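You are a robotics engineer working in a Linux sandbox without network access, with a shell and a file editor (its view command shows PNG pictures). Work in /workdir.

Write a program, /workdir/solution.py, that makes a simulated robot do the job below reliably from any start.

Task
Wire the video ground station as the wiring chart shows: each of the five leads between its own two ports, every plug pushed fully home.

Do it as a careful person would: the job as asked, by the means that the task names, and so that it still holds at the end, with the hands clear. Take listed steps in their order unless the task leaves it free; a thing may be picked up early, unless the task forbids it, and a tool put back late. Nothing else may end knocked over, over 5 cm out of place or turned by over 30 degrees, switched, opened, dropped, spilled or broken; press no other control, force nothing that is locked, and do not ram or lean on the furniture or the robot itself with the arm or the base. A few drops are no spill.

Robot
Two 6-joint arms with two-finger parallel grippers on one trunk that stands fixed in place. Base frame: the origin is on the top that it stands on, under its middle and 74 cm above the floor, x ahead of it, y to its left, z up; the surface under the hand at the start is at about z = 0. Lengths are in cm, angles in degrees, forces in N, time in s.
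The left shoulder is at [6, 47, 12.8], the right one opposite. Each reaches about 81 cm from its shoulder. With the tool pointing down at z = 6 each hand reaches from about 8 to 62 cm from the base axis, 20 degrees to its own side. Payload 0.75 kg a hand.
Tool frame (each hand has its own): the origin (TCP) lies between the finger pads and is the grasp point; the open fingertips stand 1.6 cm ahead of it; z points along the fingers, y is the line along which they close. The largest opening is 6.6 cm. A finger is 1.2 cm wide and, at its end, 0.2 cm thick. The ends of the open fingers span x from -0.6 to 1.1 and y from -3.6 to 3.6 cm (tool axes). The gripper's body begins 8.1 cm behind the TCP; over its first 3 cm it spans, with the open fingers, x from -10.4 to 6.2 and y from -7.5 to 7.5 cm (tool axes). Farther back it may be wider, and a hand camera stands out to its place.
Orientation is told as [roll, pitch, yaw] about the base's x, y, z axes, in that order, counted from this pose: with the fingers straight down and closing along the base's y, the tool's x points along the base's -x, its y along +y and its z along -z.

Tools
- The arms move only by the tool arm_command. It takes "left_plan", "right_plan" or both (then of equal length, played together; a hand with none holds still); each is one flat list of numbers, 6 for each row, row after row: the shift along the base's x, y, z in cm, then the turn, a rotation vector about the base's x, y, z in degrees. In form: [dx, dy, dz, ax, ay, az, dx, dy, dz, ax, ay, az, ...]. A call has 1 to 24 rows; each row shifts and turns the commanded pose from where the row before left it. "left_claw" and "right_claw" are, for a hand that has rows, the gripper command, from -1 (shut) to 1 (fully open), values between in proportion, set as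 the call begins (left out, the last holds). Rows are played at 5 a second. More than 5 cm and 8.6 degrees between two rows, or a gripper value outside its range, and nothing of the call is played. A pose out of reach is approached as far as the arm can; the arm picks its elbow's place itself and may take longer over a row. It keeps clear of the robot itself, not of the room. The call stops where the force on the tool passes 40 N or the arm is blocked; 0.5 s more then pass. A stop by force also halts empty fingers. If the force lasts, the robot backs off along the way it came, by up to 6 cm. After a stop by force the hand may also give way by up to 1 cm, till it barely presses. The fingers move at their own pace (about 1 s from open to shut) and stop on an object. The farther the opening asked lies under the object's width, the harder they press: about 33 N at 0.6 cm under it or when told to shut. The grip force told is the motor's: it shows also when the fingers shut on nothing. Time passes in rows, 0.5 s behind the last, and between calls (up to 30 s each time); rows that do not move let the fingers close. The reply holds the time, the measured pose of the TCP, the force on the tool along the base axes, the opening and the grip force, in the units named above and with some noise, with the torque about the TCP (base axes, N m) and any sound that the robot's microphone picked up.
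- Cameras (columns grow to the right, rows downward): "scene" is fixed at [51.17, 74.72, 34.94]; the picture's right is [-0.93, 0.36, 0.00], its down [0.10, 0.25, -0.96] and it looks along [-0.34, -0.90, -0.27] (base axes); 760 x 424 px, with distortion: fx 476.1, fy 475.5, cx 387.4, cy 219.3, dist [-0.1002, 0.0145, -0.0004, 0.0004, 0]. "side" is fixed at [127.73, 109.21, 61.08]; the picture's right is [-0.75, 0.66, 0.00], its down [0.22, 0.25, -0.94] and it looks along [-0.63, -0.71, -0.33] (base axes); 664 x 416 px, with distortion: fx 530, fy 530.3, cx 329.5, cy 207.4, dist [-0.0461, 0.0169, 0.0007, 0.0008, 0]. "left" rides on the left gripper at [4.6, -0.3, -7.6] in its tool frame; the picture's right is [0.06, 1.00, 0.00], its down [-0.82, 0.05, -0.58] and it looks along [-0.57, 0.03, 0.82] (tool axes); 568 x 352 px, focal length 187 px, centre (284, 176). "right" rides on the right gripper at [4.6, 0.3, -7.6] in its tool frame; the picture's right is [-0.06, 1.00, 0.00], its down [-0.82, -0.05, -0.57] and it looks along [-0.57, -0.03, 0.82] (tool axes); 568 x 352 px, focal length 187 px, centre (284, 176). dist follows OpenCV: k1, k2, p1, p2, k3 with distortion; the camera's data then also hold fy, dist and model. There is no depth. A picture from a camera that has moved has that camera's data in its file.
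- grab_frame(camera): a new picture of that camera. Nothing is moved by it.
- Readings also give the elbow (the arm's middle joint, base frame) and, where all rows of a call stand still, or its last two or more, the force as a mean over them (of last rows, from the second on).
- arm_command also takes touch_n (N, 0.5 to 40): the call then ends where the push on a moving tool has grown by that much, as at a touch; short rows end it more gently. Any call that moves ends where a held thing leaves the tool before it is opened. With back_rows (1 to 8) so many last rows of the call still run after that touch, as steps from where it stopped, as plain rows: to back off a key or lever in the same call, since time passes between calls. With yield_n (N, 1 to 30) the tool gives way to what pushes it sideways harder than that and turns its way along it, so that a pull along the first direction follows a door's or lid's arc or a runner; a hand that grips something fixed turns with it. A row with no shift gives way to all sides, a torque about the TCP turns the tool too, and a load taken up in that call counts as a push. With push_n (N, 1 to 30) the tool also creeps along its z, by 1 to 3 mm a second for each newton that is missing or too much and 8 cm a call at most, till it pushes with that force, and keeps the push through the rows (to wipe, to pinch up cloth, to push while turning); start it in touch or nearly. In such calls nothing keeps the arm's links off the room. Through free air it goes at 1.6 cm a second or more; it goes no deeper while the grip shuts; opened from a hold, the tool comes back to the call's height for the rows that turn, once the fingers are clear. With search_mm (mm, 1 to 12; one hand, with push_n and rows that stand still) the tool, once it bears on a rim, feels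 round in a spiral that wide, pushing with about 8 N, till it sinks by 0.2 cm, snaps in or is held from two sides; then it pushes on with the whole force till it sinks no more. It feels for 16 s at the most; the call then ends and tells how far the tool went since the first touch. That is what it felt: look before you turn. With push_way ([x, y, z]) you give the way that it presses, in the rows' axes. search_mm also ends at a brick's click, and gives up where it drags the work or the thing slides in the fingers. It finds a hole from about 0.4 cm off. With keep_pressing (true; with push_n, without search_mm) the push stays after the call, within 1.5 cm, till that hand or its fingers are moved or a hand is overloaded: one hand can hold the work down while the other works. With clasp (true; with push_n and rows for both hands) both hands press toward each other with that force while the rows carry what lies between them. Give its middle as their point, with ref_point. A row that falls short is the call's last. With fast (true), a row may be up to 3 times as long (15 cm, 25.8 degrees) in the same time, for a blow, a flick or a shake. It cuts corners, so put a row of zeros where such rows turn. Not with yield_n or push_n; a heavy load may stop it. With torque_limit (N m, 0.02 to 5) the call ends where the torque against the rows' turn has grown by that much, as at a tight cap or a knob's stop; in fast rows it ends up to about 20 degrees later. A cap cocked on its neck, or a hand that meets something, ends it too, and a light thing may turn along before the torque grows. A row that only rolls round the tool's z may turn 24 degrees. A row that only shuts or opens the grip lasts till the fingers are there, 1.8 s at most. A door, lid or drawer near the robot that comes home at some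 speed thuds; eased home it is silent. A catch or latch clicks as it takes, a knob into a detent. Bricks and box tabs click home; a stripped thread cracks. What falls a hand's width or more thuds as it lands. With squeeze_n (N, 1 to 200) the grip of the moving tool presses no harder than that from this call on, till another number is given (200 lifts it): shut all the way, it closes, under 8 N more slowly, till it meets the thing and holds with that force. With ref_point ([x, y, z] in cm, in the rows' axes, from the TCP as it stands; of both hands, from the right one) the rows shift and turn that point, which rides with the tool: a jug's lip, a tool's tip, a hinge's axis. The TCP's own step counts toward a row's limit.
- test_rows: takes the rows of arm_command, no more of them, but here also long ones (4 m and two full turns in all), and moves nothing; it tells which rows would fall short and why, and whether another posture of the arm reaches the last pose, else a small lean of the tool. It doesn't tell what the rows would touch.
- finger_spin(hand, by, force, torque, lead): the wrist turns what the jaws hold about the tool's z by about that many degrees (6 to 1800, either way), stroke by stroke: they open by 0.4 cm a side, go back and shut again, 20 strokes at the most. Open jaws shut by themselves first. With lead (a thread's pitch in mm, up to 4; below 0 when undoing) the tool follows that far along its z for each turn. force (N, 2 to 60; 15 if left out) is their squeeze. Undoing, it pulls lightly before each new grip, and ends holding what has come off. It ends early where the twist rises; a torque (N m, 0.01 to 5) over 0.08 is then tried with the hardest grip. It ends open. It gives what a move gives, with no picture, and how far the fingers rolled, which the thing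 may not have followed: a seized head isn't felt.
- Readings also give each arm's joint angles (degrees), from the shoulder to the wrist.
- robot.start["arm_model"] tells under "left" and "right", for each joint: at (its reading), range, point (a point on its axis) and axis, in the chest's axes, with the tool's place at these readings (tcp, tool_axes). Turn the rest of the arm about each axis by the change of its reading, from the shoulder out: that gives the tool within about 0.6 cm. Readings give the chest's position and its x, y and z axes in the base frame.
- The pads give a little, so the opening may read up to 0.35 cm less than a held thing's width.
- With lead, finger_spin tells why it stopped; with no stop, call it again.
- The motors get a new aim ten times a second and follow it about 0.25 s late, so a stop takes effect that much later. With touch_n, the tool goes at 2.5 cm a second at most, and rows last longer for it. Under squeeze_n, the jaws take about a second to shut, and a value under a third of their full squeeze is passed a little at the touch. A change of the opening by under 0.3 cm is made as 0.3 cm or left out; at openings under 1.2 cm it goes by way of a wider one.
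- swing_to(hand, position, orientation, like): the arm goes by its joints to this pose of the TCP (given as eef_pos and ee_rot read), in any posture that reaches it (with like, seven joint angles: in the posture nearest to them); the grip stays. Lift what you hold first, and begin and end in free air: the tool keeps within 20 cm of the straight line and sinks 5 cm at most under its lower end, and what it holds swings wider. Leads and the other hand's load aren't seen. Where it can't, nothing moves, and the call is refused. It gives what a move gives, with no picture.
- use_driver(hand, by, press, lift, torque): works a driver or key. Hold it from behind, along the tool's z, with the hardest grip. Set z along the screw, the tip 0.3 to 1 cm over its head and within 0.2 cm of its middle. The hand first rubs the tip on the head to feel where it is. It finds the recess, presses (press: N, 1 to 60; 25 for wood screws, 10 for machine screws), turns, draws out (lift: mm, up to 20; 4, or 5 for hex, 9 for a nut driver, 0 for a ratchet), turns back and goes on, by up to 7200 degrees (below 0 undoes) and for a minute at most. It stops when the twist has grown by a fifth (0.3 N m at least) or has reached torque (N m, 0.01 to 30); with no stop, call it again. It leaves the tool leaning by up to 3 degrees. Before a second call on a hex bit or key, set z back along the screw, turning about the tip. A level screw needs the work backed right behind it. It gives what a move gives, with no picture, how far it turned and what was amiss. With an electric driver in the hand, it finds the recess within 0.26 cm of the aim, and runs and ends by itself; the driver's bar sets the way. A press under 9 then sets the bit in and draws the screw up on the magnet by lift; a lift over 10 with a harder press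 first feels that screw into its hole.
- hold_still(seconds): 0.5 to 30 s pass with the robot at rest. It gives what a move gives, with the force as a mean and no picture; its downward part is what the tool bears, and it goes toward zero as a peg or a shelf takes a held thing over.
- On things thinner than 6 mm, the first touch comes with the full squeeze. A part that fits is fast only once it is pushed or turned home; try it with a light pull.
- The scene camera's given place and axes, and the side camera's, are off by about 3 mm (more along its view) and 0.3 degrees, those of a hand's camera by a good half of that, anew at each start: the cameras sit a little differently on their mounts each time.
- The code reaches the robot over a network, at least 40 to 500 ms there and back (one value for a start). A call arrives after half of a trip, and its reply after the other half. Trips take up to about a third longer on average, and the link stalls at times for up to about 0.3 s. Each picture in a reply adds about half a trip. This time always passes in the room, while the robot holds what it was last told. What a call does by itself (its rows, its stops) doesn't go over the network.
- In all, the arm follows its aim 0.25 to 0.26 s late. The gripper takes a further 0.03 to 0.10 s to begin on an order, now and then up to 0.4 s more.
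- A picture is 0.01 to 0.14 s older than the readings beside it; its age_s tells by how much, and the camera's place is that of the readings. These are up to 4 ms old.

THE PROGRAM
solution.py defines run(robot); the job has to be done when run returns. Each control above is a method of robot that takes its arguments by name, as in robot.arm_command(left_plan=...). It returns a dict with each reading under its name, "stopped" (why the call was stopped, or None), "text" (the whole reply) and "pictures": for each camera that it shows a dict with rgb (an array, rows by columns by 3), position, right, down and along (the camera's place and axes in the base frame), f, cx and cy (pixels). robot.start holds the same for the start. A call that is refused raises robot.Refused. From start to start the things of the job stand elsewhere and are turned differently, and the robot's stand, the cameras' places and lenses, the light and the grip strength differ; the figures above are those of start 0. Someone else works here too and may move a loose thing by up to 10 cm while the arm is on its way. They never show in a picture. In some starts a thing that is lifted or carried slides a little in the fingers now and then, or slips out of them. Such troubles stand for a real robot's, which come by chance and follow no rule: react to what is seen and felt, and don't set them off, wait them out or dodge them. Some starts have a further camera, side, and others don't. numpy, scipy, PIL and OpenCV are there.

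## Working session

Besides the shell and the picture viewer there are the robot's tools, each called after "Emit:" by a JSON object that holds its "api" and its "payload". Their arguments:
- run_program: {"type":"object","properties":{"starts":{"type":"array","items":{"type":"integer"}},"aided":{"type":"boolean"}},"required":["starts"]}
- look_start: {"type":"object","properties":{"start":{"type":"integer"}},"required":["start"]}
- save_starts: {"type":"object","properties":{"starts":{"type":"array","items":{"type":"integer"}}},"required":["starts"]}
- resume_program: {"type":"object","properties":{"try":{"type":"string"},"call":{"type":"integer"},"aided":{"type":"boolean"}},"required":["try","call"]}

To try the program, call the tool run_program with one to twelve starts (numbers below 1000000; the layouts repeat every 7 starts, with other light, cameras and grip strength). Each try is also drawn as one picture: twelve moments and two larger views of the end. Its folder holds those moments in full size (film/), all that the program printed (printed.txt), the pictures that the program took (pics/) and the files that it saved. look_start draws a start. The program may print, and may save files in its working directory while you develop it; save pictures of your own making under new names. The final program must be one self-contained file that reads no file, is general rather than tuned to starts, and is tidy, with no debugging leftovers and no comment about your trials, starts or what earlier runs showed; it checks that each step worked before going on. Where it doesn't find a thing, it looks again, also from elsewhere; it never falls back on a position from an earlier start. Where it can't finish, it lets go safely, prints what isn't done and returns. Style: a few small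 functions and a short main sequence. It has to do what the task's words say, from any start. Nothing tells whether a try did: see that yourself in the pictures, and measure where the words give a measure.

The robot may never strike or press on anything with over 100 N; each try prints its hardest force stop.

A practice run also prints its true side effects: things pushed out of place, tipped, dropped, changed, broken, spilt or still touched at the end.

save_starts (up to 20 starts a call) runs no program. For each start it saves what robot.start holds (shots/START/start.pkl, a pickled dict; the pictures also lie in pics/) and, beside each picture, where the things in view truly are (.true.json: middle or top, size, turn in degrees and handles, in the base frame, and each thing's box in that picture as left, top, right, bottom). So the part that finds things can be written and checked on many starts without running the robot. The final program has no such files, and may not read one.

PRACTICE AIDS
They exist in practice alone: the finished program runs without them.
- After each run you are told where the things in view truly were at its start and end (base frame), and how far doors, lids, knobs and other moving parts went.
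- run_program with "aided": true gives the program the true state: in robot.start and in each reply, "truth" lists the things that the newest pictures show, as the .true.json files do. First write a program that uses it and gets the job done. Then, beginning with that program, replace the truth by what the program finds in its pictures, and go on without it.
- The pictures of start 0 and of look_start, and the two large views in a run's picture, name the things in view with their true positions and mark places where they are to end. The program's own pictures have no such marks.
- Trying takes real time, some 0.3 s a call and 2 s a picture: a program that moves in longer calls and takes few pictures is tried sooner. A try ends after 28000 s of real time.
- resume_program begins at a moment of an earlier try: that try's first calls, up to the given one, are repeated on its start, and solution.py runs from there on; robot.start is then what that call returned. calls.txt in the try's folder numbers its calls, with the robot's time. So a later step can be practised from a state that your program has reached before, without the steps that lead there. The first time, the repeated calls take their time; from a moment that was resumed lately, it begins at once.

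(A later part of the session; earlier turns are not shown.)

```bash
cd /workdir && ls -la . src runs && cat src/a_vision.py
```

```text
.:
total 42508
drwxr-xr-x  8 agent agent     4096 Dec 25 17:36 .
drwxr-xr-x 22 root  root      4096 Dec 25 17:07 ..
-rw-r--r--  1 agent agent     1829 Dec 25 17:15 base0.py
-rw-r--r--  1 agent agent     1298 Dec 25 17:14 dev.py
-rw-r--r--  1 agent agent     4350 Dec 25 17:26 loc.py
-rw-r--r--  1 agent agent      740 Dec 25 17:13 mont.py
drwxr-xr-x  2 agent agent     4096 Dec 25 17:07 pics
-rw-r--r--  1 agent agent     5319 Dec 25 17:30 plug.py
drwxr-xr-x  6 agent agent     4096 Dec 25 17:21 runs
drwxr-xr-x 16 agent agent     4096 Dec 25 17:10 shots
-rw-r--r--  1 agent agent     2965 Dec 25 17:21 solution.py
drwxr-xr-x  2 agent agent     4096 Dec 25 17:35 src
drwxr-xr-x  3 agent agent     4096 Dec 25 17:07 start0
-rw-r--r--  1 agent agent      722 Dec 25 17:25 t1.py
-rw-r--r--  1 agent agent      596 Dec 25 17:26 t2.py
-rw-r--r--  1 agent agent     1368 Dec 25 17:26 t3.py
-rw-r--r--  1 agent agent     1195 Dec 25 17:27 t4.py
-rw-r--r--  1 agent agent     1229 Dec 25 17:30 t5.py
-rw-r--r--  1 agent agent     2269 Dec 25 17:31 t6.py
-rw-r--r--  1 agent agent     2062 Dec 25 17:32 t7.py
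-rw-r--r--  1 agent agent      769 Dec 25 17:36 t8.py
drwxr-xr-x  2 agent agent     4096 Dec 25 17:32 v
-rw-r--r--  1 agent agent 43428338 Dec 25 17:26 views.pkl

runs:
total 24
drwxr-xr-x 6 agent agent 4096 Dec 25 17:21 .
drwxr-xr-x 8 agent agent 4096 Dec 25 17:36 ..
drwxr-xr-x 4 agent agent 4096 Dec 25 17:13 002_start1
drwxr-xr-x 4 agent agent 4096 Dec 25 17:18 003_start1
drwxr-xr-x 4 agent agent 4096 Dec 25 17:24 004_start4
drwxr-xr-x 4 agent agent 4096 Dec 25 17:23 004_start5

src:
total 32
drwxr-xr-x 2 agent agent  4096 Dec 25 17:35 .
drwxr-xr-x 8 agent agent  4096 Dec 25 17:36 ..
-rw-r--r-- 1 agent agent 18184 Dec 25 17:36 a_vision.py
-rw-r--r-- 1 agent agent  1590 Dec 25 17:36 dbg.py
"""Wires the video ground station.

The hand cameras find their true pose from the grid on the cutting mat. In that frame each plug is
picked up, measured in the fingers, lined up with its port and pushed home. Lengths are in cm.
"""
from collections import namedtuple

import cv2
import numpy as np
from scipy import ndimage, optimize
from scipy.spatial.transform import Rotation

X, Y, Z = np.eye(3)
CELL = 5.0              # pitch of the mat's grid
CLEAR_ROWS = 135        # rows of a hand picture that the fingers leave free
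BODY, RELIEF = 2.8, 1.0  # lengths of a plug's body and of its strain relief

Lead = namedtuple("Lead", "width height corner pin hue ports")
LEADS = {   # as the chart shows, in an order that lays no finished lead over plugs still to come
    "white": Lead(1.8, 1.1, 0.3, 0.9, None, ("recorder 5 V", "hub 5 V")),
    "red": Lead(1.33, 1.33, 0.665, 1.0, 2, ("monitor 12 V", "hub 12 V")),
    "blue": Lead(2.1, 1.2, 0.3, 0.9, 212, ("monitor VIDEO", "recorder OUT")),
    "yellow": Lead(1.33, 1.33, 0.665, 1.4, 52, ("recorder IN", "receiver VIDEO")),
    "green": Lead(1.33, 1.33, 0.665, 1.0, 135, ("hub 9 V", "receiver 9 V")),
}
HDMI, USB, BARREL, JACK = (1.6, 0.65, 0.02), (1.36, 0.61, 0.02), (0.72, 0.72, 0.36), (0.52, 0.52, 0.26)
PANEL = {   # the station's front: each port's distance from the middle of the row, and its rim
    "monitor VIDEO": (-23.4, HDMI), "monitor 12 V": (-18.4, BARREL),
    "recorder OUT": (-11.6, HDMI), "recorder 5 V": (-7.2, USB), "recorder IN": (-3.1, JACK),
    "hub 12 V": (1.7, BARREL), "hub 5 V": (5.9, USB), "hub 9 V": (10.1, BARREL),
    "receiver VIDEO": (15.0, JACK), "receiver AUDIO": (19.2, JACK), "receiver 9 V": (23.4, BARREL),
}


class Trouble(Exception):
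    """A step did not work out."""


# ---------------------------------------------------------------- geometry

def turn(vector):
    return Rotation.from_rotvec(vector).as_matrix()


def turn_of(matrix):
    return Rotation.from_matrix(matrix).as_rotvec()


def about(axis, degrees):
    return turn(axis * np.radians(degrees))


def bearing(direction):
    return np.degrees(np.arctan2(direction[1], direction[0]))


def wrapped(value, period=360):
    return (value + period / 2) % period - period / 2


def ramp(value, zero, one):
    return np.clip((value - zero) / (one - zero), 0, 1)


class Pose(namedtuple("Pose", "R p")):
    def __matmul__(self, other):
        return Pose(self.R @ other.R, self(other.p))

    def __call__(self, points):
        return np.asarray(points, float) @ self.R.T + self.p

    def inverse(self):
        return Pose(self.R.T, -self.R.T @ self.p)

    def shifted(self, by):
        return Pose(self.R, self.p + by)

    def nudged(self, by):
        """Turned by by[:3] and shifted by by[3:], both in its own axes."""
        return self @ Pose(turn(by[:3]), np.asarray(by[3:], float))


def ring(x, width, height, corner, count=24):
    """Points on a rounded rectangle across the x axis."""
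    a = (np.arange(count) + 0.5) * 2 * np.pi / count
    c, s = np.cos(a), np.sin(a)
    return np.c_[np.full(count, x), np.sign(c) * (width / 2 - corner) + corner * c,
                 np.sign(s) * (height / 2 - corner) + corner * s]


class View:
    """A hand camera's picture and the pose it was taken from."""

    def __init__(self, picture):
        self.rgb = picture["rgb"].astype(np.float32)
        self.f = picture["f"]
        self.middle = np.array([picture["cx"], picture["cy"]]) - 0.5
        axes = np.array([picture["right"], picture["down"], picture["along"]]).T
        self.pose = Pose(turn(turn_of(axes)), np.array(picture["position"], float))
        self.grey = np.median(self.rgb[:CLEAR_ROWS], axis=(0, 1)) + 1

    def pixels(self, points):
        q = (np.asarray(points, float) - self.pose.p) @ self.pose.R
        return self.middle + self.f * q[..., :2] / np.maximum(q[..., 2:], 0.1)

    def sample(self, image, points):
        return lookup(image, self.pixels(points))


def lookup(image, pixels):
    pixels = pixels.astype(np.float32)
    return cv2.remap(image, pixels[..., 0], pixels[..., 1], cv2.INTER_LINEAR)


# ---------------------------------------------------------------- the camera's true pose, from the mat

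def line_filter(angle):
    y, x = np.mgrid[-10:11, -10:11]
    s = (x * np.cos(angle) + y * np.sin(angle)) / 1.15
    t = (y * np.cos(angle) - x * np.sin(angle)) / 4.0
    bell = np.exp(-(s ** 2 + t ** 2) / 2)
    kernel = bell * (np.average(s ** 2, weights=bell) - s ** 2)
    return (kernel / np.linalg.norm(kernel)).astype(np.float32)


LINE_FILTERS = [line_filter(k * np.pi / 24) for k in range(24)]


def grid_marks(view):
    """Points on thin bright lines of the mat: their rays, their normals in the picture, their weights."""
    rgb = view.rgb[:CLEAR_ROWS + 10]
    tone = np.sqrt(rgb.mean(2) + 10)
    response = np.array([cv2.filter2D(tone, -1, k) for k in LINE_FILTERS])
    soft, smooth = cv2.GaussianBlur(rgb, (0, 0), 1), cv2.GaussianBlur(tone, (0, 0), 1)
    plain = ndimage.maximum_filter(np.ptp(soft, axis=2) / (soft.max(2) + 10), 7) < 0.33
    plain &= ndimage.maximum_filter(smooth, 7) < 1.25 * ndimage.minimum_filter(smooth, 7)
    plain &= soft.mean(2) > 0.3 * view.grey.mean()
    plain[:4] = plain[-10:] = plain[:, :4] = plain[:, -4:] = False
    if not plain.any():
        raise Trouble("the mat is not in view")
    noise = 1.48 * np.median(np.abs(response[::6, plain]))
    v, u = np.nonzero(plain & (response.max(0) > 4 * noise))
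    k = response[:, v, u].argmax(0)
    best = response[k, v, u]

    def peak(before, after):
        return 0.5 * (before - after) / np.minimum(before - 2 * best + after, -1e-6)

    angle = (k + peak(response[k - 1, v, u], response[(k + 1) % 24, v, u])) * np.pi / 24
    normal = np.c_[np.cos(angle), np.sin(angle)]
    step = np.where(np.abs(normal[:, :1]) > np.abs(normal[:, 1:]), [1, 0], [0, 1])
    before, after = (response[k, v + s * step[:, 1], u + s * step[:, 0]] for s in (-1, 1))
    pixel = np.c_[u, v] + peak(before, after)[:, None] * step
    crest = (best > before) & (best >= after)
    rays = np.c_[(pixel - view.middle) / view.f, np.ones(len(pixel))]
    return rays[crest], normal[crest], np.minimum(best[crest] / noise / 10, 1)


def skews(marks, R):
    """For each mark, its angle to the likelier set of grid lines, and the axis on which those are spaced."""
    rays, normal, _ = marks
    planes = np.array([np.cross(rays, R.T @ along) for along in (Y, X)])
    skew = (planes[..., 0] * normal[:, 1] - planes[..., 1] * normal[:, 0]) / np.linalg.norm(planes[..., :2], axis=2)
    axis = np.abs(skew).argmin(0)
    return np.choose(axis, skew), axis


def on_mat(marks, pose):
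    rays = marks[0] @ pose.R.T
    return rays, pose.p + rays * (pose.p[2] / np.maximum(-rays[:, 2], 0.05))[:, None]


def square_up(marks, pose):
    """Turns and raises a rough pose till the marks form a grid; also gives where its lines then lie."""
    R = pose.R
    for scale in (0.2, 0.15, 0.1, 0.07, 0.05, 0.04, 0.03, 0.03):
        skew, axis = skews(marks, R)
        slope = np.array([np.abs(skews(marks, turn(1e-4 * e) @ R)[0]) - np.abs(skew) for e in (X, Y, Z)]) / 1e-4
        weight = marks[2] / (1 + (skew / scale) ** 2) ** 2
        R = turn(-np.linalg.solve((slope * weight) @ slope.T + 0.5 * np.eye(3), (slope * weight) @ np.abs(skew))) @ R

    def waves(raised):
        ground = on_mat(marks, raised)[1]
        return np.array([(weight * np.exp(2j * np.pi * ground[:, a] / CELL))[axis == a].sum() for a in (0, 1)])

    pose = max((Pose(R, pose.p + h * Z) for h in np.arange(-2, 2, 0.1)), key=lambda q: np.abs(waves(q)).sum())
    return pose, np.angle(waves(pose)) * CELL / (2 * np.pi)


def fit_grid(marks, pose, grid, f, scales):
    """Pulls the marks onto the nearest grid lines; gives the support found and the pose."""
    each = np.arange(len(marks[0]))
    for scale in scales:
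        skew, axis = skews(marks, pose.R)
        rays, line = on_mat(marks, pose)
        line[each, axis] -= wrapped(line[each, axis] - grid[axis], CELL)
        line[:, 2] = 0
        along = np.eye(3)[1 - axis]
        plane = np.cross(line - pose.p, along)
        gain = f / np.linalg.norm((plane @ pose.R)[:, :2], axis=1)
        miss = (plane * rays).sum(1) * gain
        slope = np.c_[np.cross(rays, plane), np.cross(rays, along)].T * gain
        weight = marks[2] * np.exp(-0.5 * (skew / (0.06 + 0.008 * scale)) ** 2) / (1 + (miss / scale) ** 2) ** 2
        damping = scale ** 2 * np.diag([1000, 1000, 1000, 3, 3, 3])
        step = -np.linalg.solve((slope * weight) @ slope.T + damping, (slope * weight) @ miss)
        pose = Pose(turn(step[:3]) @ pose.R, pose.p + step[3:])
    return min(weight.sum(), 8 * weight[axis == 0].sum(), 4 * weight[axis == 1].sum()), pose


def locate(view, grid):
    """Corrects the view's pose. With no grid given, the lines are taken to lie where they are seen."""
    marks = grid_marks(view)
    if len(marks[0]) < 200:
        raise Trouble("the mat's grid is not in view")
    squared, lines = square_up(marks, view.pose)
    grid = lines if grid is None else grid
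    starts = (view.pose, squared.shifted(np.r_[wrapped(grid - lines, CELL), 0]))
    fits = [fit_grid(marks, s, grid, view.f, (8, 6, 4, 3, 2, 1.5, 1, 1, 0.7, 0.7, 0.7, 0.7, 0.7)) for s in starts]
    support, pose = max(fits, key=lambda fit: fit[0])
    view.support, view.supports = support, [round(f[0]) for f in fits]  #DBG
    if support < 300:
        raise Trouble("the mat's grid is not made out")
    slip = (pose.p - view.pose.p)[:2]
    view.pose = pose.shifted(np.r_[wrapped(slip, CELL) - slip, 0])
    return grid


# ---------------------------------------------------------------- the ports

def rim_points(width, height, corner):
    """Five points on each of a port's four sides, for three loops: on its bright rim, inside and outside."""
    loops = []
    for grow in (0, -0.13, 0.13):
        t = np.linspace(-0.6, 0.6, 5)
        side = np.c_[np.cos(t), np.sin(t)] if corner > 0.1 else np.c_[np.ones(5), t]
        sides = np.array([side @ about(Z, a)[:2, :2] for a in (0, 90, 180, 270)]) * [width / 2 + grow, height / 2 + grow]
        loops.append(np.insert(sides, 0, 0, axis=2))
    return np.array(loops)


PORT_RIMS = np.array([rim_points(*rim) + at * Y for at, rim in PANEL.values()])


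def rough_panel(views, tones, step=0.08):
    """Sweeps an upright plane through the room till rims show on it at the panel's spacing."""
    y, z = np.meshgrid(np.arange(-36, 36, step), np.arange(1, 7, step))
    taps = {rim: np.round(rim_points(*rim)[:2, :, ::2, :0:-1] / step).astype(int) for _, rim in PANEL.values()}
    best = (-np.inf, None)
    for x in np.arange(7, min(v.pose.p[0] for v in views) - 7, 0.2):
        total = np.zeros(y.shape)
        for view, tone in zip(views, tones):
            face = np.pad(lookup(tone, 3 * view.pixels(np.dstack([x + 0 * y, y, z])) + 1), 12)
            hits = {}
            for rim, loops in taps.items():
                on, inside = ([sum(face[12 + i:i - 12, 12 + j:j - 12] for i, j in side) for side in loop] for loop in loops)
                hits[rim] = np.min(np.subtract(on, inside), axis=0).clip(0, 0.5)
            total += sum(np.roll(hits[rim], -round(at / step), 1) for at, rim in PANEL.values())
        k = np.unravel_index(total.argmax(), y.shape)
        best = max(best, (total[k], np.array([x, y[k], z[k]])), key=lambda b: b[0])
        _sweep.append(round(total[k], 1))  #DBG
    return best[1]


def find_ports(views):
    """Fits the row of rims to the views; gives, by name, the pose in which a plug enters each port."""
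    tones = [np.log(cv2.resize(v.rgb.mean(2), None, fx=3, fy=3, interpolation=cv2.INTER_CUBIC).clip(0) + 20)
             for v in views]

    def contrast(place):
        points = Pose(about(Z, place[3]), place[:3])(PORT_RIMS).reshape(1, -1, 3)
        tone = np.array([lookup(t, 3 * v.pixels(points) + 1) for v, t in zip(views, tones)])
        on, inside, outside = np.moveaxis(tone.reshape(len(views), *PORT_RIMS.shape[:-1]).mean(4), 2, 0)
        return (on - (inside + outside) / 2).clip(-0.5, 0.5).mean(2), (on - inside).min(2) > 0.03

    place = np.r_[rough_panel(views, tones), 0]
    for size in (1, 0.3):
        seen = contrast(place)[1]
        simplex = place + size * np.r_[np.zeros((1, 4)), np.diag([0.1, 0.05, 0.05, 0.3])]
        place = optimize.minimize(lambda q: -contrast(q)[0][seen].sum(), place, method="Nelder-Mead",
                                  options={"initial_simplex": simplex, "xatol": 0.002}).x
    seen = contrast(place)[1].any(0)
    note("panel", place, contrast(place)[1].sum(0), np.array(_sweep)); _sweep.clear()  #DBG
    if seen.sum() < 5:
        raise Trouble("the ports are not made out")
    panel = Pose(about(Z, place[3]), place[:3])
    return {name: panel @ Pose(about(Z, 180), at * Y) for name, (at, _) in PANEL.items()}


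# ---------------------------------------------------------------- the plugs

def solids(lead):
    """A plug's body, strain relief and first bit of cord; x points to its tip."""
    back = -BODY / 2
    return [np.r_[ring(-back, *lead[:3]), ring(back, *lead[:3])],
            np.r_[ring(back, 0.9, 0.9, 0.45), ring(back - RELIEF, 0.6, 0.6, 0.3)],
            np.r_[ring(back - RELIEF, 0.44, 0.44, 0.22), ring(back - RELIEF - 0.5, 0.44, 0.44, 0.22)]]


SOLIDS = {lead: solids(lead) for lead in LEADS.values()}


def tint(view, lead):
    """How much each pixel has the lead's colour, from 0 to 1."""
    hue, purity, value = cv2.split(cv2.cvtColor(cv2.GaussianBlur(view.rgb, (0, 0), 0.6) / view.grey, cv2.COLOR_RGB2HSV))
    if lead.hue is None:
        return ramp(value, 1.15, 1.6) * ramp(purity, 0.3, 0.2)
    spread = (16, 10) if lead.hue < 90 else (35, 20)
    return ramp(np.abs(wrapped(hue - lead.hue)), *spread) * ramp(purity, 0.3, 0.55) * ramp(value, 0.1, 0.2)


def outline(view, lead, pose):
    """Points of the plug (in its own frame) on its silhouette, and the outward normals in the picture."""
    hulls = []
    for solid in SOLIDS[lead]:
        pixel = view.pixels(pose(solid))
        order = cv2.convexHull(pixel.astype(np.float32), returnPoints=False)[:, 0]
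        side = pixel[np.roll(order, -1)] - pixel[order]
        length = np.linalg.norm(side, axis=1) + 1e-9
        hulls.append((solid[order], pixel[order], side[:, ::-1] * [1, -1] / length[:, None], length))
    points, normals = [], []
    for hull in hulls[:2]:
        corners, _, normal, length = hull
        run = np.r_[0, np.cumsum(length)]
        at = np.arange(0, run[-1], max(1.5, run[-1] / 150))
        loop = np.array([np.interp(at, run, np.r_[c, c[0]]) for c in corners.T]).T
        pixel = view.pixels(pose(loop))
        free = np.all([(pixel @ h[2].T - (h[1] * h[2]).sum(1)).max(1) > 1 for h in hulls if h is not hull], axis=0)
        points.append(loop[free])
        normals.append(normal[np.searchsorted(run, at, "right") - 1][free])
    return np.vstack(points), np.vstack(normals)


def across(image, pixels, normals, offsets):
    return lookup(image, pixels[:, None] + np.asarray(offsets)[None, :, None] * normals[:, None])


def overlap(view, mask, lead, pose, reach=2.5):
    """How well the lead's colour fills the plug's silhouette and ends at it, 1 at best."""
    points, normals = outline(view, lead, pose)
    if len(points) < 8:
        return 0.0
    inside, outside = across(mask, view.pixels(pose(points)), normals, [-reach, reach]).T
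    return (inside - outside).mean()


def fit_plug(view, mask, lead, guess, spread, start=None):
    """Fits the plug's silhouette to the picture's edges; spread tells how far the guess may be off."""
    pose, prior = start or guess, np.diag(1 / np.square(spread))
    for reach in (5, 4, 3, 2, 2, 2, 2):
        points, normals = outline(view, lead, pose)
        if len(points) < 8:
            return pose, 0.0
        pixels = view.pixels(pose(points))
        t = np.arange(-reach, reach + 0.1, 0.25)
        edge = np.linalg.norm(across(view.rgb, pixels, normals, t + 0.75) - across(view.rgb, pixels, normals, t - 0.75), axis=2)
        edge *= ramp(across(mask, pixels, normals, t - 2) - across(mask, pixels, normals, t + 2), 0, 0.5)
        strongest = edge.max(1) + 1e-6
        near = (edge / strongest[:, None] - 0.6).clip(0) * (np.abs(t - t[edge.argmax(1)][:, None]) < 1.6) + 1e-9
        miss = near @ t / near.sum(1)
        slope = np.array([((view.pixels(pose.nudged(e)(points)) - pixels) * normals).sum(1) for e in 1e-3 * np.eye(6)]) / 1e-3
        weight = ramp(strongest, 0, 25) / (1 + (miss / (0.4 * reach)) ** 2) ** 2
        off = guess.inverse() @ pose
        pull = (slope * weight) @ miss - prior @ np.r_[turn_of(off.R), off.p]
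        pose = pose.nudged(np.linalg.solve((slope * weight) @ slope.T + prior, pull))
    return pose, weight.mean()


LYING = (0.005, 0.01, 0.5, 0.5, 0.5, 0.01)


def find_plugs(view, lead, front):
    """The poses of the lead's plugs that lie on the table in front of the station."""
    mask, level = tint(view, lead), lead.height / 2
    mask[CLEAR_ROWS + 40:] = 0
    y, x = np.meshgrid(view.pose.p[1] + np.arange(-28, 28, 0.1), np.arange(front + 1.5, 46, 0.1))
    top = view.sample(mask, np.dstack([x, y, level + 0 * x])) > 0.5
    bulk = cv2.GaussianBlur(ndimage.distance_transform_edt(top) * 0.1, (0, 0), 4)
    peaks = np.argwhere((bulk == ndimage.maximum_filter(bulk, 19)) & (bulk > 0.25))
    found = []
    for i, j in sorted(peaks, key=lambda k: -bulk[tuple(k)])[:8]:
        poses = [Pose(about(Z, a), np.array([x[i, j], y[i, j], level])).nudged([0, 0, 0, s, 0, 0])
                 for a in range(0, 360, 12) for s in (-0.4, 0.2, 0.8)]
        rough = max(poses, key=lambda pose: overlap(view, mask, lead, pose))
        fits = [fit_plug(view, mask, lead, rough.nudged([0, 0, a, 0, 0, 0]), LYING) for a in (0, np.pi)]
        pose, quality = max(fits, key=lambda fit: fit[1] + overlap(view, mask, lead, fit[0], 1.5))
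        note("cand", pose.p, bearing(pose.R[:, 0]), quality, overlap(view, mask, lead, pose, 1.5))  #DBG
        if quality > 0.4 and all(np.linalg.norm(pose.p - other.p) > 1.2 for other in found):
            found.append(pose)
    return found
```

```bash
cd /workdir && cat src/dbg.py && cat t8.py && cat base0.py && cat dev.py && cat loc.py && cat solution.py
```

```text
import pickle as _pickle, time as _time
np.set_printoptions(precision=2, suppress=True, linewidth=220)
_LOG, _NOTES = [], []
def note(*a):
    _NOTES.append(' '.join(('%.2f' % x if isinstance(x, (float, np.floating)) else str(x)) for x in a))
class _Spy:
    def __init__(s, robot): s._r = robot; s.start = robot.start; s.Refused = robot.Refused; s.n = 0; s.truth = robot.start.get('truth')
    def __getattr__(s, name):
        def call(**k):
            r = getattr(s._r, name)(**k); s.n += 1
            _LOG.append((name, k, {a: b for a, b in r.items() if a != 'pictures'}))
            if r.get('truth'): s.truth = r['truth']
            if 't' in r:
                h = k.get('hand') or ('left' if 'left_plan' in k else 'right')
                extra = [l[:110] for l in r['text'].split('\n') if not l.startswith(('left_', 'right_', 'chest', 't:', 'left joints', 'right joints'))]
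                d = np.reshape(k.get(h + '_plan', [0] * 6), (-1, 6))
                note(f"  #{s.n} t={r['t']:.0f} {h[0]} {len(d)}x", d.sum(0), f"p={r[h+'_eef_pos']} r={r[h+'_ee_rot']} F={r[h+'_contact_force']} o={r[h+'_opening']}", extra or '')
            return r
        return call
def _dump():
    open('notes.txt', 'w').write('\n'.join(_NOTES) + '\n'); _pickle.dump(_LOG, open('log.pkl', 'wb'))
def _true(robot, colour, near):
    T = [t for t in robot.truth or [] if t['name'] == colour + ' plug']
    if not T: return ''
    t = min(T, key=lambda t: np.linalg.norm(np.array(t['centre']) - near))
    return f"TRUE {t['centre']} yaw {t['yaw']} tilt {t['tilt']} z {t['foot_top_z']}"
_sweep=[]
exec(open('src/a_vision.py').read()); exec(open('src/dbg.py').read())
import glob,time
from dev import loadpic
def note(*a): print(*a)
for pat in ('runs/004_start4/pics/*_left.png','runs/004_start5/pics/*_right.png','runs/004_start4/pics/*_right.png','runs/004_start5/pics/*_left.png','runs/003_start1/pics/*_left.png','runs/002_start1/pics/*_left.png'):
    grid=None; vs=[]; out=[]
    for f in sorted(glob.glob(pat))[1:]:
        v=View(loadpic(f)); p0=v.pose; t=time.time()
        try: grid=locate(v,grid)
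        except Trouble as e: print(f,e,v.supports); continue
        out.append(v.supports); vs.append(v)
    print(pat,grid,time.time()-t,out)
    if '004' in pat:
        t=time.time(); P=find_ports(vs[1:8:2]); print(time.time()-t,P['hub 5 V'].p[:2]-grid)
import numpy as np, pickle, time
from scipy.spatial.transform import Rotation as Rot
LOG=[]
DOWN=np.diag([-1.,1,-1])
def rot(rpy): return Rot.from_euler('xyz',rpy,degrees=True).as_matrix()@DOWN
def rpy(R): return Rot.from_matrix(R@DOWN).as_euler('xyz',degrees=True)
class Arm:
    def __init__(s,robot,hand): s.robot=robot; s.h=hand; s.r=robot.start
    @property
    def p(s): return np.array(s.r[s.h+'_eef_pos'])
    @property
    def R(s): return rot(s.r[s.h+'_ee_rot'])
    def note(s,tag,r):
        s.r=r; h=s.h; LOG.append((tag,h,r))
        extra=[l for l in r['text'].split('\n') if not l.startswith(('left_','right_','chest','t:','left joints','right joints'))]
        print(f"{tag:10s} t={r['t']:.1f} {h[0]} p={r[h+'_eef_pos']} r={r[h+'_ee_rot']} F={r[h+'_contact_force']} o={r[h+'_opening']} g={r[h+'_grasp_force']}",r['stopped'] or '',extra or '')
        return r
    def rows(s,tag,rows,claw=None,**k):
        a={s.h+'_plan':[float(x) for x in np.ravel(rows)]}
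        if claw is not None: a[s.h+'_claw']=claw
        return s.note(tag,s.robot.arm_command(**a,**k))
    def shift(s,tag,d,w=(0,0,0),step=2.5,still=0,**k):
        n=int(max(1,np.ceil(np.linalg.norm(d)/step),np.ceil(np.linalg.norm(w)/8)))
        return s.rows(tag,[np.r_[d,w]/n]*n+[np.zeros(6)]*still,**k)
    def to(s,tag,p,R=None,**k):
        w=np.zeros(3) if R is None else Rot.from_matrix(R@s.R.T).as_rotvec(degrees=True)
        return s.shift(tag,np.array(p)-s.p,w,**k)
    def swing(s,p,o): return s.note('swing',s.robot.swing_to(hand=s.h,position=list(map(float,p)),orientation=list(map(float,o))))
    def grab(s,cam=None):
        r=s.robot.grab_frame(camera=cam or s.h); LOG.append(('grab',s.h,r)); return r
def truth(r,name): return [t for t in r.get('truth',[]) if t['name']==name]
def dump(): pickle.dump(LOG,open('log.pkl','wb'))
import numpy as np, cv2, json, pickle
from scipy.spatial.transform import Rotation as Rot
def KD(p):
    K=np.array([[p['f'],0,p['cx']],[0,p.get('fy',p['f']),p['cy']],[0,0,1.]]); D=np.array(p.get('dist',np.zeros(5)),float); return K,D
def Rc(p):
    R=np.array([p['right'],p['down'],p['along']],float).T
    u,s,vt=np.linalg.svd(R); return u@vt
def proj(p,X):
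    K,D=KD(p); Xc=(np.asarray(X,float).reshape(-1,3)-np.array(p['position']))@Rc(p)
    return cv2.projectPoints(Xc,np.zeros(3),np.zeros(3),K,D)[0].reshape(-1,2)
def ray(p,uv):
    K,D=KD(p); n=cv2.undistortPoints(np.asarray(uv,float).reshape(-1,1,2),K,D).reshape(-1,2)
    d=np.c_[n,np.ones(len(n))]@Rc(p).T; return d/np.linalg.norm(d,axis=1)[:,None]
def tri(ps,uvs):
    A=np.zeros((3,3));b=np.zeros(3)
    for p,uv in zip(ps,uvs):
        d=ray(p,uv)[0];M=np.eye(3)-np.outer(d,d);A+=M;b+=M@np.array(p['position'])
    return np.linalg.solve(A,b)
def loadpic(f):
    p=json.load(open(f.replace('.png','.json'))); p['rgb']=cv2.imread(f)[...,::-1].copy(); return p
def ortho(p,o,u,v,nu,nv,res):
    a,b=np.meshgrid(np.arange(nu)*res,np.arange(nv)*res)
    X=np.array(o)+a[...,None]*np.array(u)+b[...,None]*np.array(v)
    uv=proj(p,X).reshape(nv,nu,2).astype(np.float32)
    return cv2.remap(p['rgb'],uv[...,0],uv[...,1],cv2.INTER_CUBIC)
import numpy as np, cv2
from scipy.spatial.transform import Rotation as Rot
from scipy import ndimage as ndi

CELL=5.0
GRID0=np.array([1.0,2.5])
MAT=np.array([[13.2,-36.0],[37.0,34.5]])
def turn(w): return Rot.from_rotvec(w).as_matrix()

def line_filters(count=24):
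    y,x=np.mgrid[-10:11,-10:11]
    out=[]
    for a in np.arange(count)*np.pi/count:
        s,t=x*np.cos(a)+y*np.sin(a),-x*np.sin(a)+y*np.cos(a)
        bell=np.exp(-s**2/(2*1.15**2)-t**2/(2*4.0**2))
        k=(1-s**2/1.15**2)*bell
        k-=bell*k.sum()/bell.sum()
        out.append((k/np.linalg.norm(k)).astype(np.float32))
    return out
FILTERS=line_filters()

def grid_marks(rgb,rows=260):
    im=rgb[:rows].astype(np.float32)
    g=np.sqrt(im.mean(2)+10)
    resp=np.array([cv2.filter2D(g,-1,k) for k in FILTERS])
    soft=cv2.GaussianBlur(im,(0,0),1.0)
    sat=(soft.max(2)-soft.min(2))/(soft.max(2)+10)
    gs=cv2.GaussianBlur(g,(0,0),1.0)
    span=ndi.maximum_filter(gs,7)/ndi.minimum_filter(gs,7)
    plain=(ndi.maximum_filter(sat,7)<0.33)&(span<1.25)&(soft.mean(2)>38)
    plain[:4]=plain[-4:]=plain[:,:4]=plain[:,-4:]=False
    noise=1.48*np.median(np.abs(resp[::6,plain]))
    best=resp.max(0)
    v,u=np.nonzero(plain&(best>4*noise))
    k=resp[:,v,u].argmax(0); m=len(FILTERS)
    peak=lambda a,b,c:0.5*(a-c)/np.minimum(a-2*b+c,-1e-6)
    ang=(k+peak(resp[k-1,v,u],best[v,u],resp[(k+1)%m,v,u]))*np.pi/m
    n=np.c_[np.cos(ang),np.sin(ang)]
    e=np.where(np.abs(n[:,:1])>np.abs(n[:,1:]),[1,0],[0,1])
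    a,b,c=resp[k,v-e[:,1],u-e[:,0]],best[v,u],resp[k,v+e[:,1],u+e[:,0]]
    ok=(b>a)&(b>=c)
    uv=np.c_[u,v]+peak(a,b,c)[:,None]*e
    return uv[ok],n[ok],np.minimum(b[ok]/noise/10,1)

class View:
    def __init__(s,p):
        s.rgb=p['rgb']; s.f=p['f']; s.mid=np.array([p['cx'],p['cy']])
        s.R=Rot.from_matrix(np.array([p['right'],p['down'],p['along']]).T).as_matrix(); s.c=np.array(p['position'],float)
        s.R0,s.c0=s.R.copy(),s.c.copy()
    def rays(s,uv): uv=np.atleast_2d(uv); return np.c_[(uv-s.mid)/s.f,np.ones(len(uv))]@s.R.T
    def hit(s,uv,axis,at):
        d=s.rays(uv); return s.c+d*((at-s.c[axis])/d[:,axis])[:,None]
    def pixels(s,X):
        q=(np.asarray(X,float)-s.c)@s.R; return s.mid+s.f*q[...,:2]/np.maximum(q[...,2:],0.1)
    def sample(s,X,im=None):
        uv=s.pixels(X).astype(np.float32)
        return cv2.remap(s.rgb if im is None else im,uv[...,0],uv[...,1],cv2.INTER_CUBIC)

def grid_terms(x,n,R,c,f):
    d=x@R.T
    g=c+d*(c[2]/np.maximum(-d[:,2],1e-3))[:,None]
    on=np.all((g[:,:2]>MAT[0])&(g[:,:2]<MAT[1]),1)
    skew=[]
    for D in (np.array([0,1.,0]),np.array([1.,0,0])):
        m=np.cross(d,D)@R
        skew.append((m[:,0]*n[:,1]-m[:,1]*n[:,0])/np.hypot(m[:,0],m[:,1]))
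    ax=(np.abs(skew[1])<np.abs(skew[0])).astype(int); i=np.arange(len(x))
    skew=np.where(ax,skew[1],skew[0])
    P=g.copy(); P[:,2]=0; P[i,ax]=GRID0[ax]+np.round((g[i,ax]-GRID0[ax])/CELL)*CELL
    D=np.eye(3)[1-ax]
    m=np.cross(P-c,D); k=f/np.linalg.norm((m@R)[:,:2],axis=1)
    return (m*d).sum(1)*k,np.c_[np.cross(d,m),np.cross(d,D)]*k[:,None],skew,on,ax

def fit_grid(view,marks,R,c,scales,sd):
    uv,n,wt=marks; x=np.c_[(uv-view.mid)/view.f,np.ones(len(uv))]
    prior=np.diag(1/np.square(sd))
    for s in scales:
        r,J,skew,on,ax=grid_terms(x,n,R,c,view.f)
        w=wt*on*np.exp(-0.5*(skew/(0.06+0.008*s))**2)/(1+(r/s)**2)**2
        k=0.3/s**2
        H=k*(J.T*w)@J+prior
        off=np.r_[Rot.from_matrix(R@view.R.T).as_rotvec(),c-view.c]
        step=-np.linalg.solve(H,k*(J.T*w)@r+prior@off)
        R,c=turn(step[:3])@R,c+step[3:]
    return w.sum(),R,c,H,w,ax

def locate(view,sd=(.06,)*3+(1.,)*3,tries=24):
    marks=grid_marks(view.rgb); rng=np.random.default_rng(0)
    few=tuple(a[::max(1,len(marks[0])//700)] for a in marks)
    fits=[fit_grid(view,few,turn(e[:3])@view.R,view.c+e[3:],(12,10,8,6,4,3,2,1.5,1),sd) for e in rng.normal(size=(tries,6))*sd*(np.arange(tries)>0)[:,None]*0.8]
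    _,R,c,*_=max(fits,key=lambda f:f[0])
    sc,view.R,view.c,H,w,ax=fit_grid(view,marks,R,c,(1.5,1,1,.7,.7,.7,.7),sd)
    view.score=sc; view.cov=np.linalg.inv(H); view.dbg=(marks,w,ax,sorted([f[0] for f in fits])[::-1])
    return view
def draw(view):
    im=view.rgb.copy(); marks,w,ax,_=view.dbg
    for (u,v),ww in zip(marks[0],w): im[int(round(v)),int(round(u))]=(0,255,0) if ww>0.15 else (255,0,255)
    return im
import numpy as np, pickle, time
from scipy.spatial.transform import Rotation as Rot
LOG=[]
DOWN=np.diag([-1.,1,-1])
def rot(rpy): return Rot.from_euler('xyz',rpy,degrees=True).as_matrix()@DOWN
def rpy(R): return Rot.from_matrix(R@DOWN).as_euler('xyz',degrees=True)
class Arm:
    def __init__(s,robot,hand): s.robot=robot; s.h=hand; s.r=robot.start
    @property
    def p(s): return np.array(s.r[s.h+'_eef_pos'])
    @property
    def R(s): return rot(s.r[s.h+'_ee_rot'])
    def note(s,tag,r):
        s.r=r; h=s.h; LOG.append((tag,h,r))
        extra=[l for l in r['text'].split('\n') if not l.startswith(('left_','right_','chest','t:','left joints','right joints'))]
        print(f"{tag:10s} t={r['t']:.1f} {h[0]} p={r[h+'_eef_pos']} r={r[h+'_ee_rot']} F={r[h+'_contact_force']} o={r[h+'_opening']} g={r[h+'_grasp_force']}",r['stopped'] or '',extra or '')
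        return r
    def rows(s,tag,rows,claw=None,**k):
        a={s.h+'_plan':[float(x) for x in np.ravel(rows)]}
        if claw is not None: a[s.h+'_claw']=claw
        return s.note(tag,s.robot.arm_command(**a,**k))
    def shift(s,tag,d,w=(0,0,0),step=2.5,still=0,**k):
        n=int(max(1,np.ceil(np.linalg.norm(d)/step),np.ceil(np.linalg.norm(w)/8)))
        return s.rows(tag,[np.r_[d,w]/n]*n+[np.zeros(6)]*still,**k)
    def to(s,tag,p,R=None,**k):
        w=np.zeros(3) if R is None else Rot.from_matrix(R@s.R.T).as_rotvec(degrees=True)
        return s.shift(tag,np.array(p)-s.p,w,**k)
    def swing(s,p,o): return s.note('swing',s.robot.swing_to(hand=s.h,position=list(map(float,p)),orientation=list(map(float,o))))
    def grab(s,cam=None):
        r=s.robot.grab_frame(camera=cam or s.h); LOG.append(('grab',s.h,r)); return r
def truth(r,name): return [t for t in r.get('truth',[]) if t['name']==name]
def dump(): pickle.dump(LOG,open('log.pkl','wb'))
def run(robot):
    L=Arm(robot,'left'); Rr=Arm(robot,'right')
    T=robot.start['truth']
    Rr.swing([28,-38,22],[0,0,180]); L.swing([28,15,22],[0,0,180])
    for A,ys,cols in ((L,[22,14,6,-2],['green','yellow','white']),(Rr,[-26,-20,-12,-4],['blue','red'])):
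        A.to('survey',[28,ys[1],20],rot([0,10,180])); A.grab()
        for y in ys:
            A.to('far',[20,y,9],rot([0,-25,180])); A.grab()
            A.to('near',[15.5,y,5.5],rot([0,-35,180])); A.grab()
        for c in cols:
            t=[t for t in T if t['name']==c+' plug'][0]; p=np.array(t['centre'])
            A.to('up',A.p+[3,0,4]);
            A.to('top',p+[0,0,6],rot([0,5,180+t['yaw']-90])) if p[0]>21 else A.to('top',p+[0,0,6],rot([0,-15,180+t['yaw']-90]))
            A.grab()
            A.to('top',p+[-2,0,4.5],rot([0,-25,180+t['yaw']-90])) if p[0]>17 else None; A.grab()
            A.to('up',[p[0]+3,p[1],9])
            s=1 if A is L else -1
            A.to('side',p+[1,-s*2.5,4.5],rot([0,-25,180+s*60])); A.grab()
            A.to('up',A.p+[2,0,4],rot([0,-25,180]))
        A.to('park',[28,38*(1 if A is L else -1),22],rot([0,0,180]))
    dump()
```

View /workdir/start0/pics/000_scene.png

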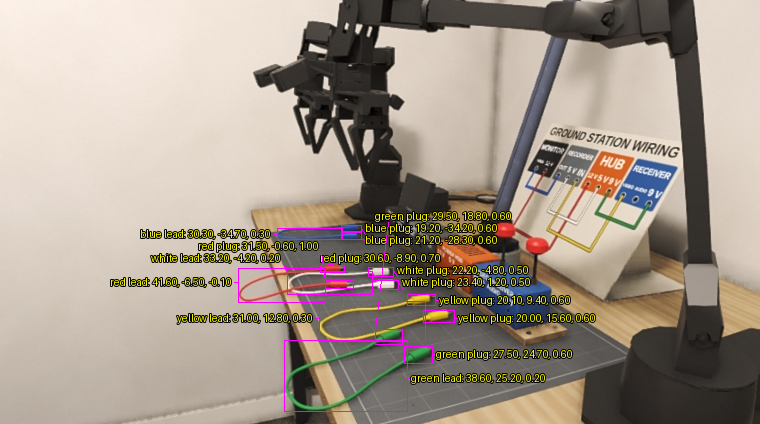

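```bash
cd /workdir && cat mont.py && ls runs/004_start4/pics | head -80 && rm -f v/a.png && python mont.py v/a.png 1 3 $(ls runs/004_start4/pics/*_left.png | sed -n 2,13p) && time python t8.py
```

```text
import sys,cv2,numpy as np
# usage: mont.py out scale cols files...
out,sc,cols=sys.argv[1],float(sys.argv[2]),int(sys.argv[3])
ims=[]
for f in sys.argv[4:]:
    crop=None
    if '@' in f: f,c=f.split('@'); crop=list(map(int,c.split(',')))
    im=cv2.imread(f)
    if crop: im=im[crop[1]:crop[3],crop[0]:crop[2]]
    im=cv2.resize(im,None,fx=sc,fy=sc,interpolation=cv2.INTER_CUBIC if sc>=1 else cv2.INTER_AREA)
    cv2.putText(im,f.split('/')[-1][:-4],(3,12),0,0.4,(0,255,255),1)
    ims.append(im)
H=max(i.shape[0] for i in ims);W=max(i.shape[1] for i in ims)
rows=(len(ims)+cols-1)//cols
M=np.zeros((rows*H,cols*W,3),np.uint8)
for k,i in enumerate(ims): M[k//cols*H:k//cols*H+i.shape[0],k%cols*W:k%cols*W+i.shape[1]]=i
cv2.imwrite(out,M)
000_left.json
000_left.png
000_right.json
000_right.png
000_scene.json
000_scene.png
000_side.json
000_side.png
005_left.json
005_left.png
007_left.json
007_left.png
010_left.json
010_left.png
012_left.json
012_left.png
014_left.json
014_left.png
017_left.json
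017_left.png
019_left.json
019_left.png
021_left.json
021_left.png
024_left.json
024_left.png
028_left.json
028_left.png
029_left.json
029_left.png
033_left.json
033_left.png
038_left.json
038_left.png
040_left.json
040_left.png
044_left.json
044_left.png
049_left.json
049_left.png
051_left.json
051_left.png
055_left.json
055_left.png
060_right.json
060_right.png
063_right.json
063_right.png
065_right.json
065_right.png
067_right.json
067_right.png
070_right.json
070_right.png
072_right.json
072_right.png
074_right.json
074_right.png
077_right.json
077_right.png
079_right.json
079_right.png
083_right.json
083_right.png
085_right.json
085_right.png
089_right.json
089_right.png
094_right.json
094_right.png
096_right.json
096_right.png
100_right.json
100_right.png
runs/004_start4/pics/*_left.png [0.69 1.63] 0.1450643539428711 [[906, 929], [1301, 1301], [565, 717], [1484, 1484], [558, 1149], [1622, 1622], [1239, 1239], [1683, 1683], [1191, 1191], [1205, 911], [1195, 904], [1226, 1226], [1414, 1414], [1215, 1215], [883, 883], [1235, 1235], [1086, 1086], [992, 992]]
panel [12.87  3.09  1.61 -0.07] [0 1 0 1 2 0 0 0 2 3 0] [2.9 2.8 3.1 2.8 3.1 2.8 2.8 2.8 2.3 2.7 2.3 2.3 2.2 2.1 2.2 1.9 1.9 2.  2.  2.4 2.5 2.  2.  1.9 2.3 2.3 3.6 4.  4.9 5.3 5.  4.3 4.2 4.2 4.  3.4 3.3 3.3 3.5 3.4 3.2 2.7 2.2 2.5 2.  1.8 2.3 2.1 1.7 1.7 1.8 1.7 1.7 1.9
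 1.7 1.7 1.5 1.8 1.5 1.4 1.3 1.5 1.6 1.2 1.5 1.4 1.3 1.2]
1.5735712051391602 [12.19  7.36]
runs/004_start5/pics/*_right.png [1.62 2.18] 0.13803625106811523 [[1539, 1539], [1501, 1501], [464, 1247], [1560, 1560], [203, 1073], [1552, 1552], [281, 920], [1458, 1458], [994, 994], [221, 1208], [249, 793], [277, 841], [1255, 1260], [1066, 1066], [317, 874]]
panel [13.62 -0.34  3.59 -0.02] [2 3 2 1 3 2 2 3 4 3 2] [ 2.7  2.9  2.9  2.6  3.   2.6  2.6  2.6  2.6  2.6  2.7  2.6  2.5  2.7  2.6  2.2  2.3  2.3  2.5  2.4  2.6  2.5  2.6  2.7  2.9  2.9  3.   3.1  2.7  2.8  3.5  3.7  5.8 11.5  6.   4.8  4.4  3.5  3.5  3.2  3.2  2.9  2.9
  2.6  2.5  2.4  2.4  2.8  2.6  2.3  2.3  2.2  2.1  1.9  2.3  2.5  2.1  1.8  1.9  1.9  1.7  1.6  1.7  1.5  1.3  1.4  1.5  1.4]
1.4319648742675781 [12.    3.37]
runs/004_start4/pics/*_right.png [0.14 2.22] 0.13342046737670898 [[432, 1281], [1253, 1253], [889, 889], [1418, 1418], [633, 633], [1416, 1416], [908, 908], [1529, 1529], [977, 977], [991, 991], [990, 990], [785, 785], [1198, 1198], [1124, 1124], [798, 798]]
panel [12.14 -0.31  3.6  -0.02] [3 1 1 3 3 3 2 2 2 1 1] [2.5 2.7 2.7 2.4 2.6 2.5 2.5 2.7 2.6 2.7 2.6 2.7 2.7 2.8 2.8 3.1 2.7 3.1 3.1 2.8 3.7 4.  3.4 3.9 4.7 6.5 9.3 5.  4.7 4.4 4.7 4.3 3.4 3.3 3.2 3.1 3.3 3.1 3.1 3.1 2.8 2.7 2.5 2.4 2.7 2.4 2.6 3.1 2.7 2.1 2.4 2.3 1.9 2.
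 2.3 2.3 2.1 2.3 2.4 2.  1.8 2.1 2.1 1.2 1.1]
1.3222770690917969 [12.01  3.37]
runs/004_start5/pics/*_left.png [0.57 0.86] 0.1333310604095459 [[1344, 1344], [1121, 1240], [1064, 1064], [1452, 1452], [1105, 1105], [1736, 1736], [1001, 1001], [1671, 1671], [992, 992], [757, 761], [844, 844], [1262, 1262], [1582, 1582], [1372, 1372], [1215, 1215], [1099, 1099], [1093, 1093], [40, 761]]
panel [12.57 -1.68  3.6  -0.  ] [1 1 2 1 3 3 2 2 2 3 3] [ 2.3  2.3  2.5  2.2  2.2  2.   2.2  2.1  2.1  2.3  2.1  2.6  2.6  2.7  3.4  2.7  2.5  2.7  2.3  2.4  3.   2.6  2.5  2.4  3.   3.7  4.3  5.1 10.6  5.3  4.2  3.8  3.2  3.   3.   2.7  2.6  2.6  2.6  2.4  2.5  2.5  2.6
  2.7  2.6  2.5  2.2  2.3  2.   1.8  2.   1.9  1.8  2.   2.2  2.   1.9  2.2  2.2  1.9  1.9  2.   2.   1.8  1.9  1.1  1.4]
1.4499471187591553 [12.    3.37]
runs/003_start1/pics/*_left.png [ 1.18 -2.43] 0.13975191116333008 [[1298, 1298], [1168, 1168], [918, 918], [909, 909], [930, 930], [1261, 1261], [1190, 1190], [998, 998], [1002, 1002], [1110, 1110]]
runs/002_start1/pics/*_left.png [1.97 1.58] 0.14035272598266602 [[714, 625], [129, 1478], [1039, 1039], [32, 930], [139, 779]]
real	0m18.867s
user	0m18.709s
sys	0m0.294s
```

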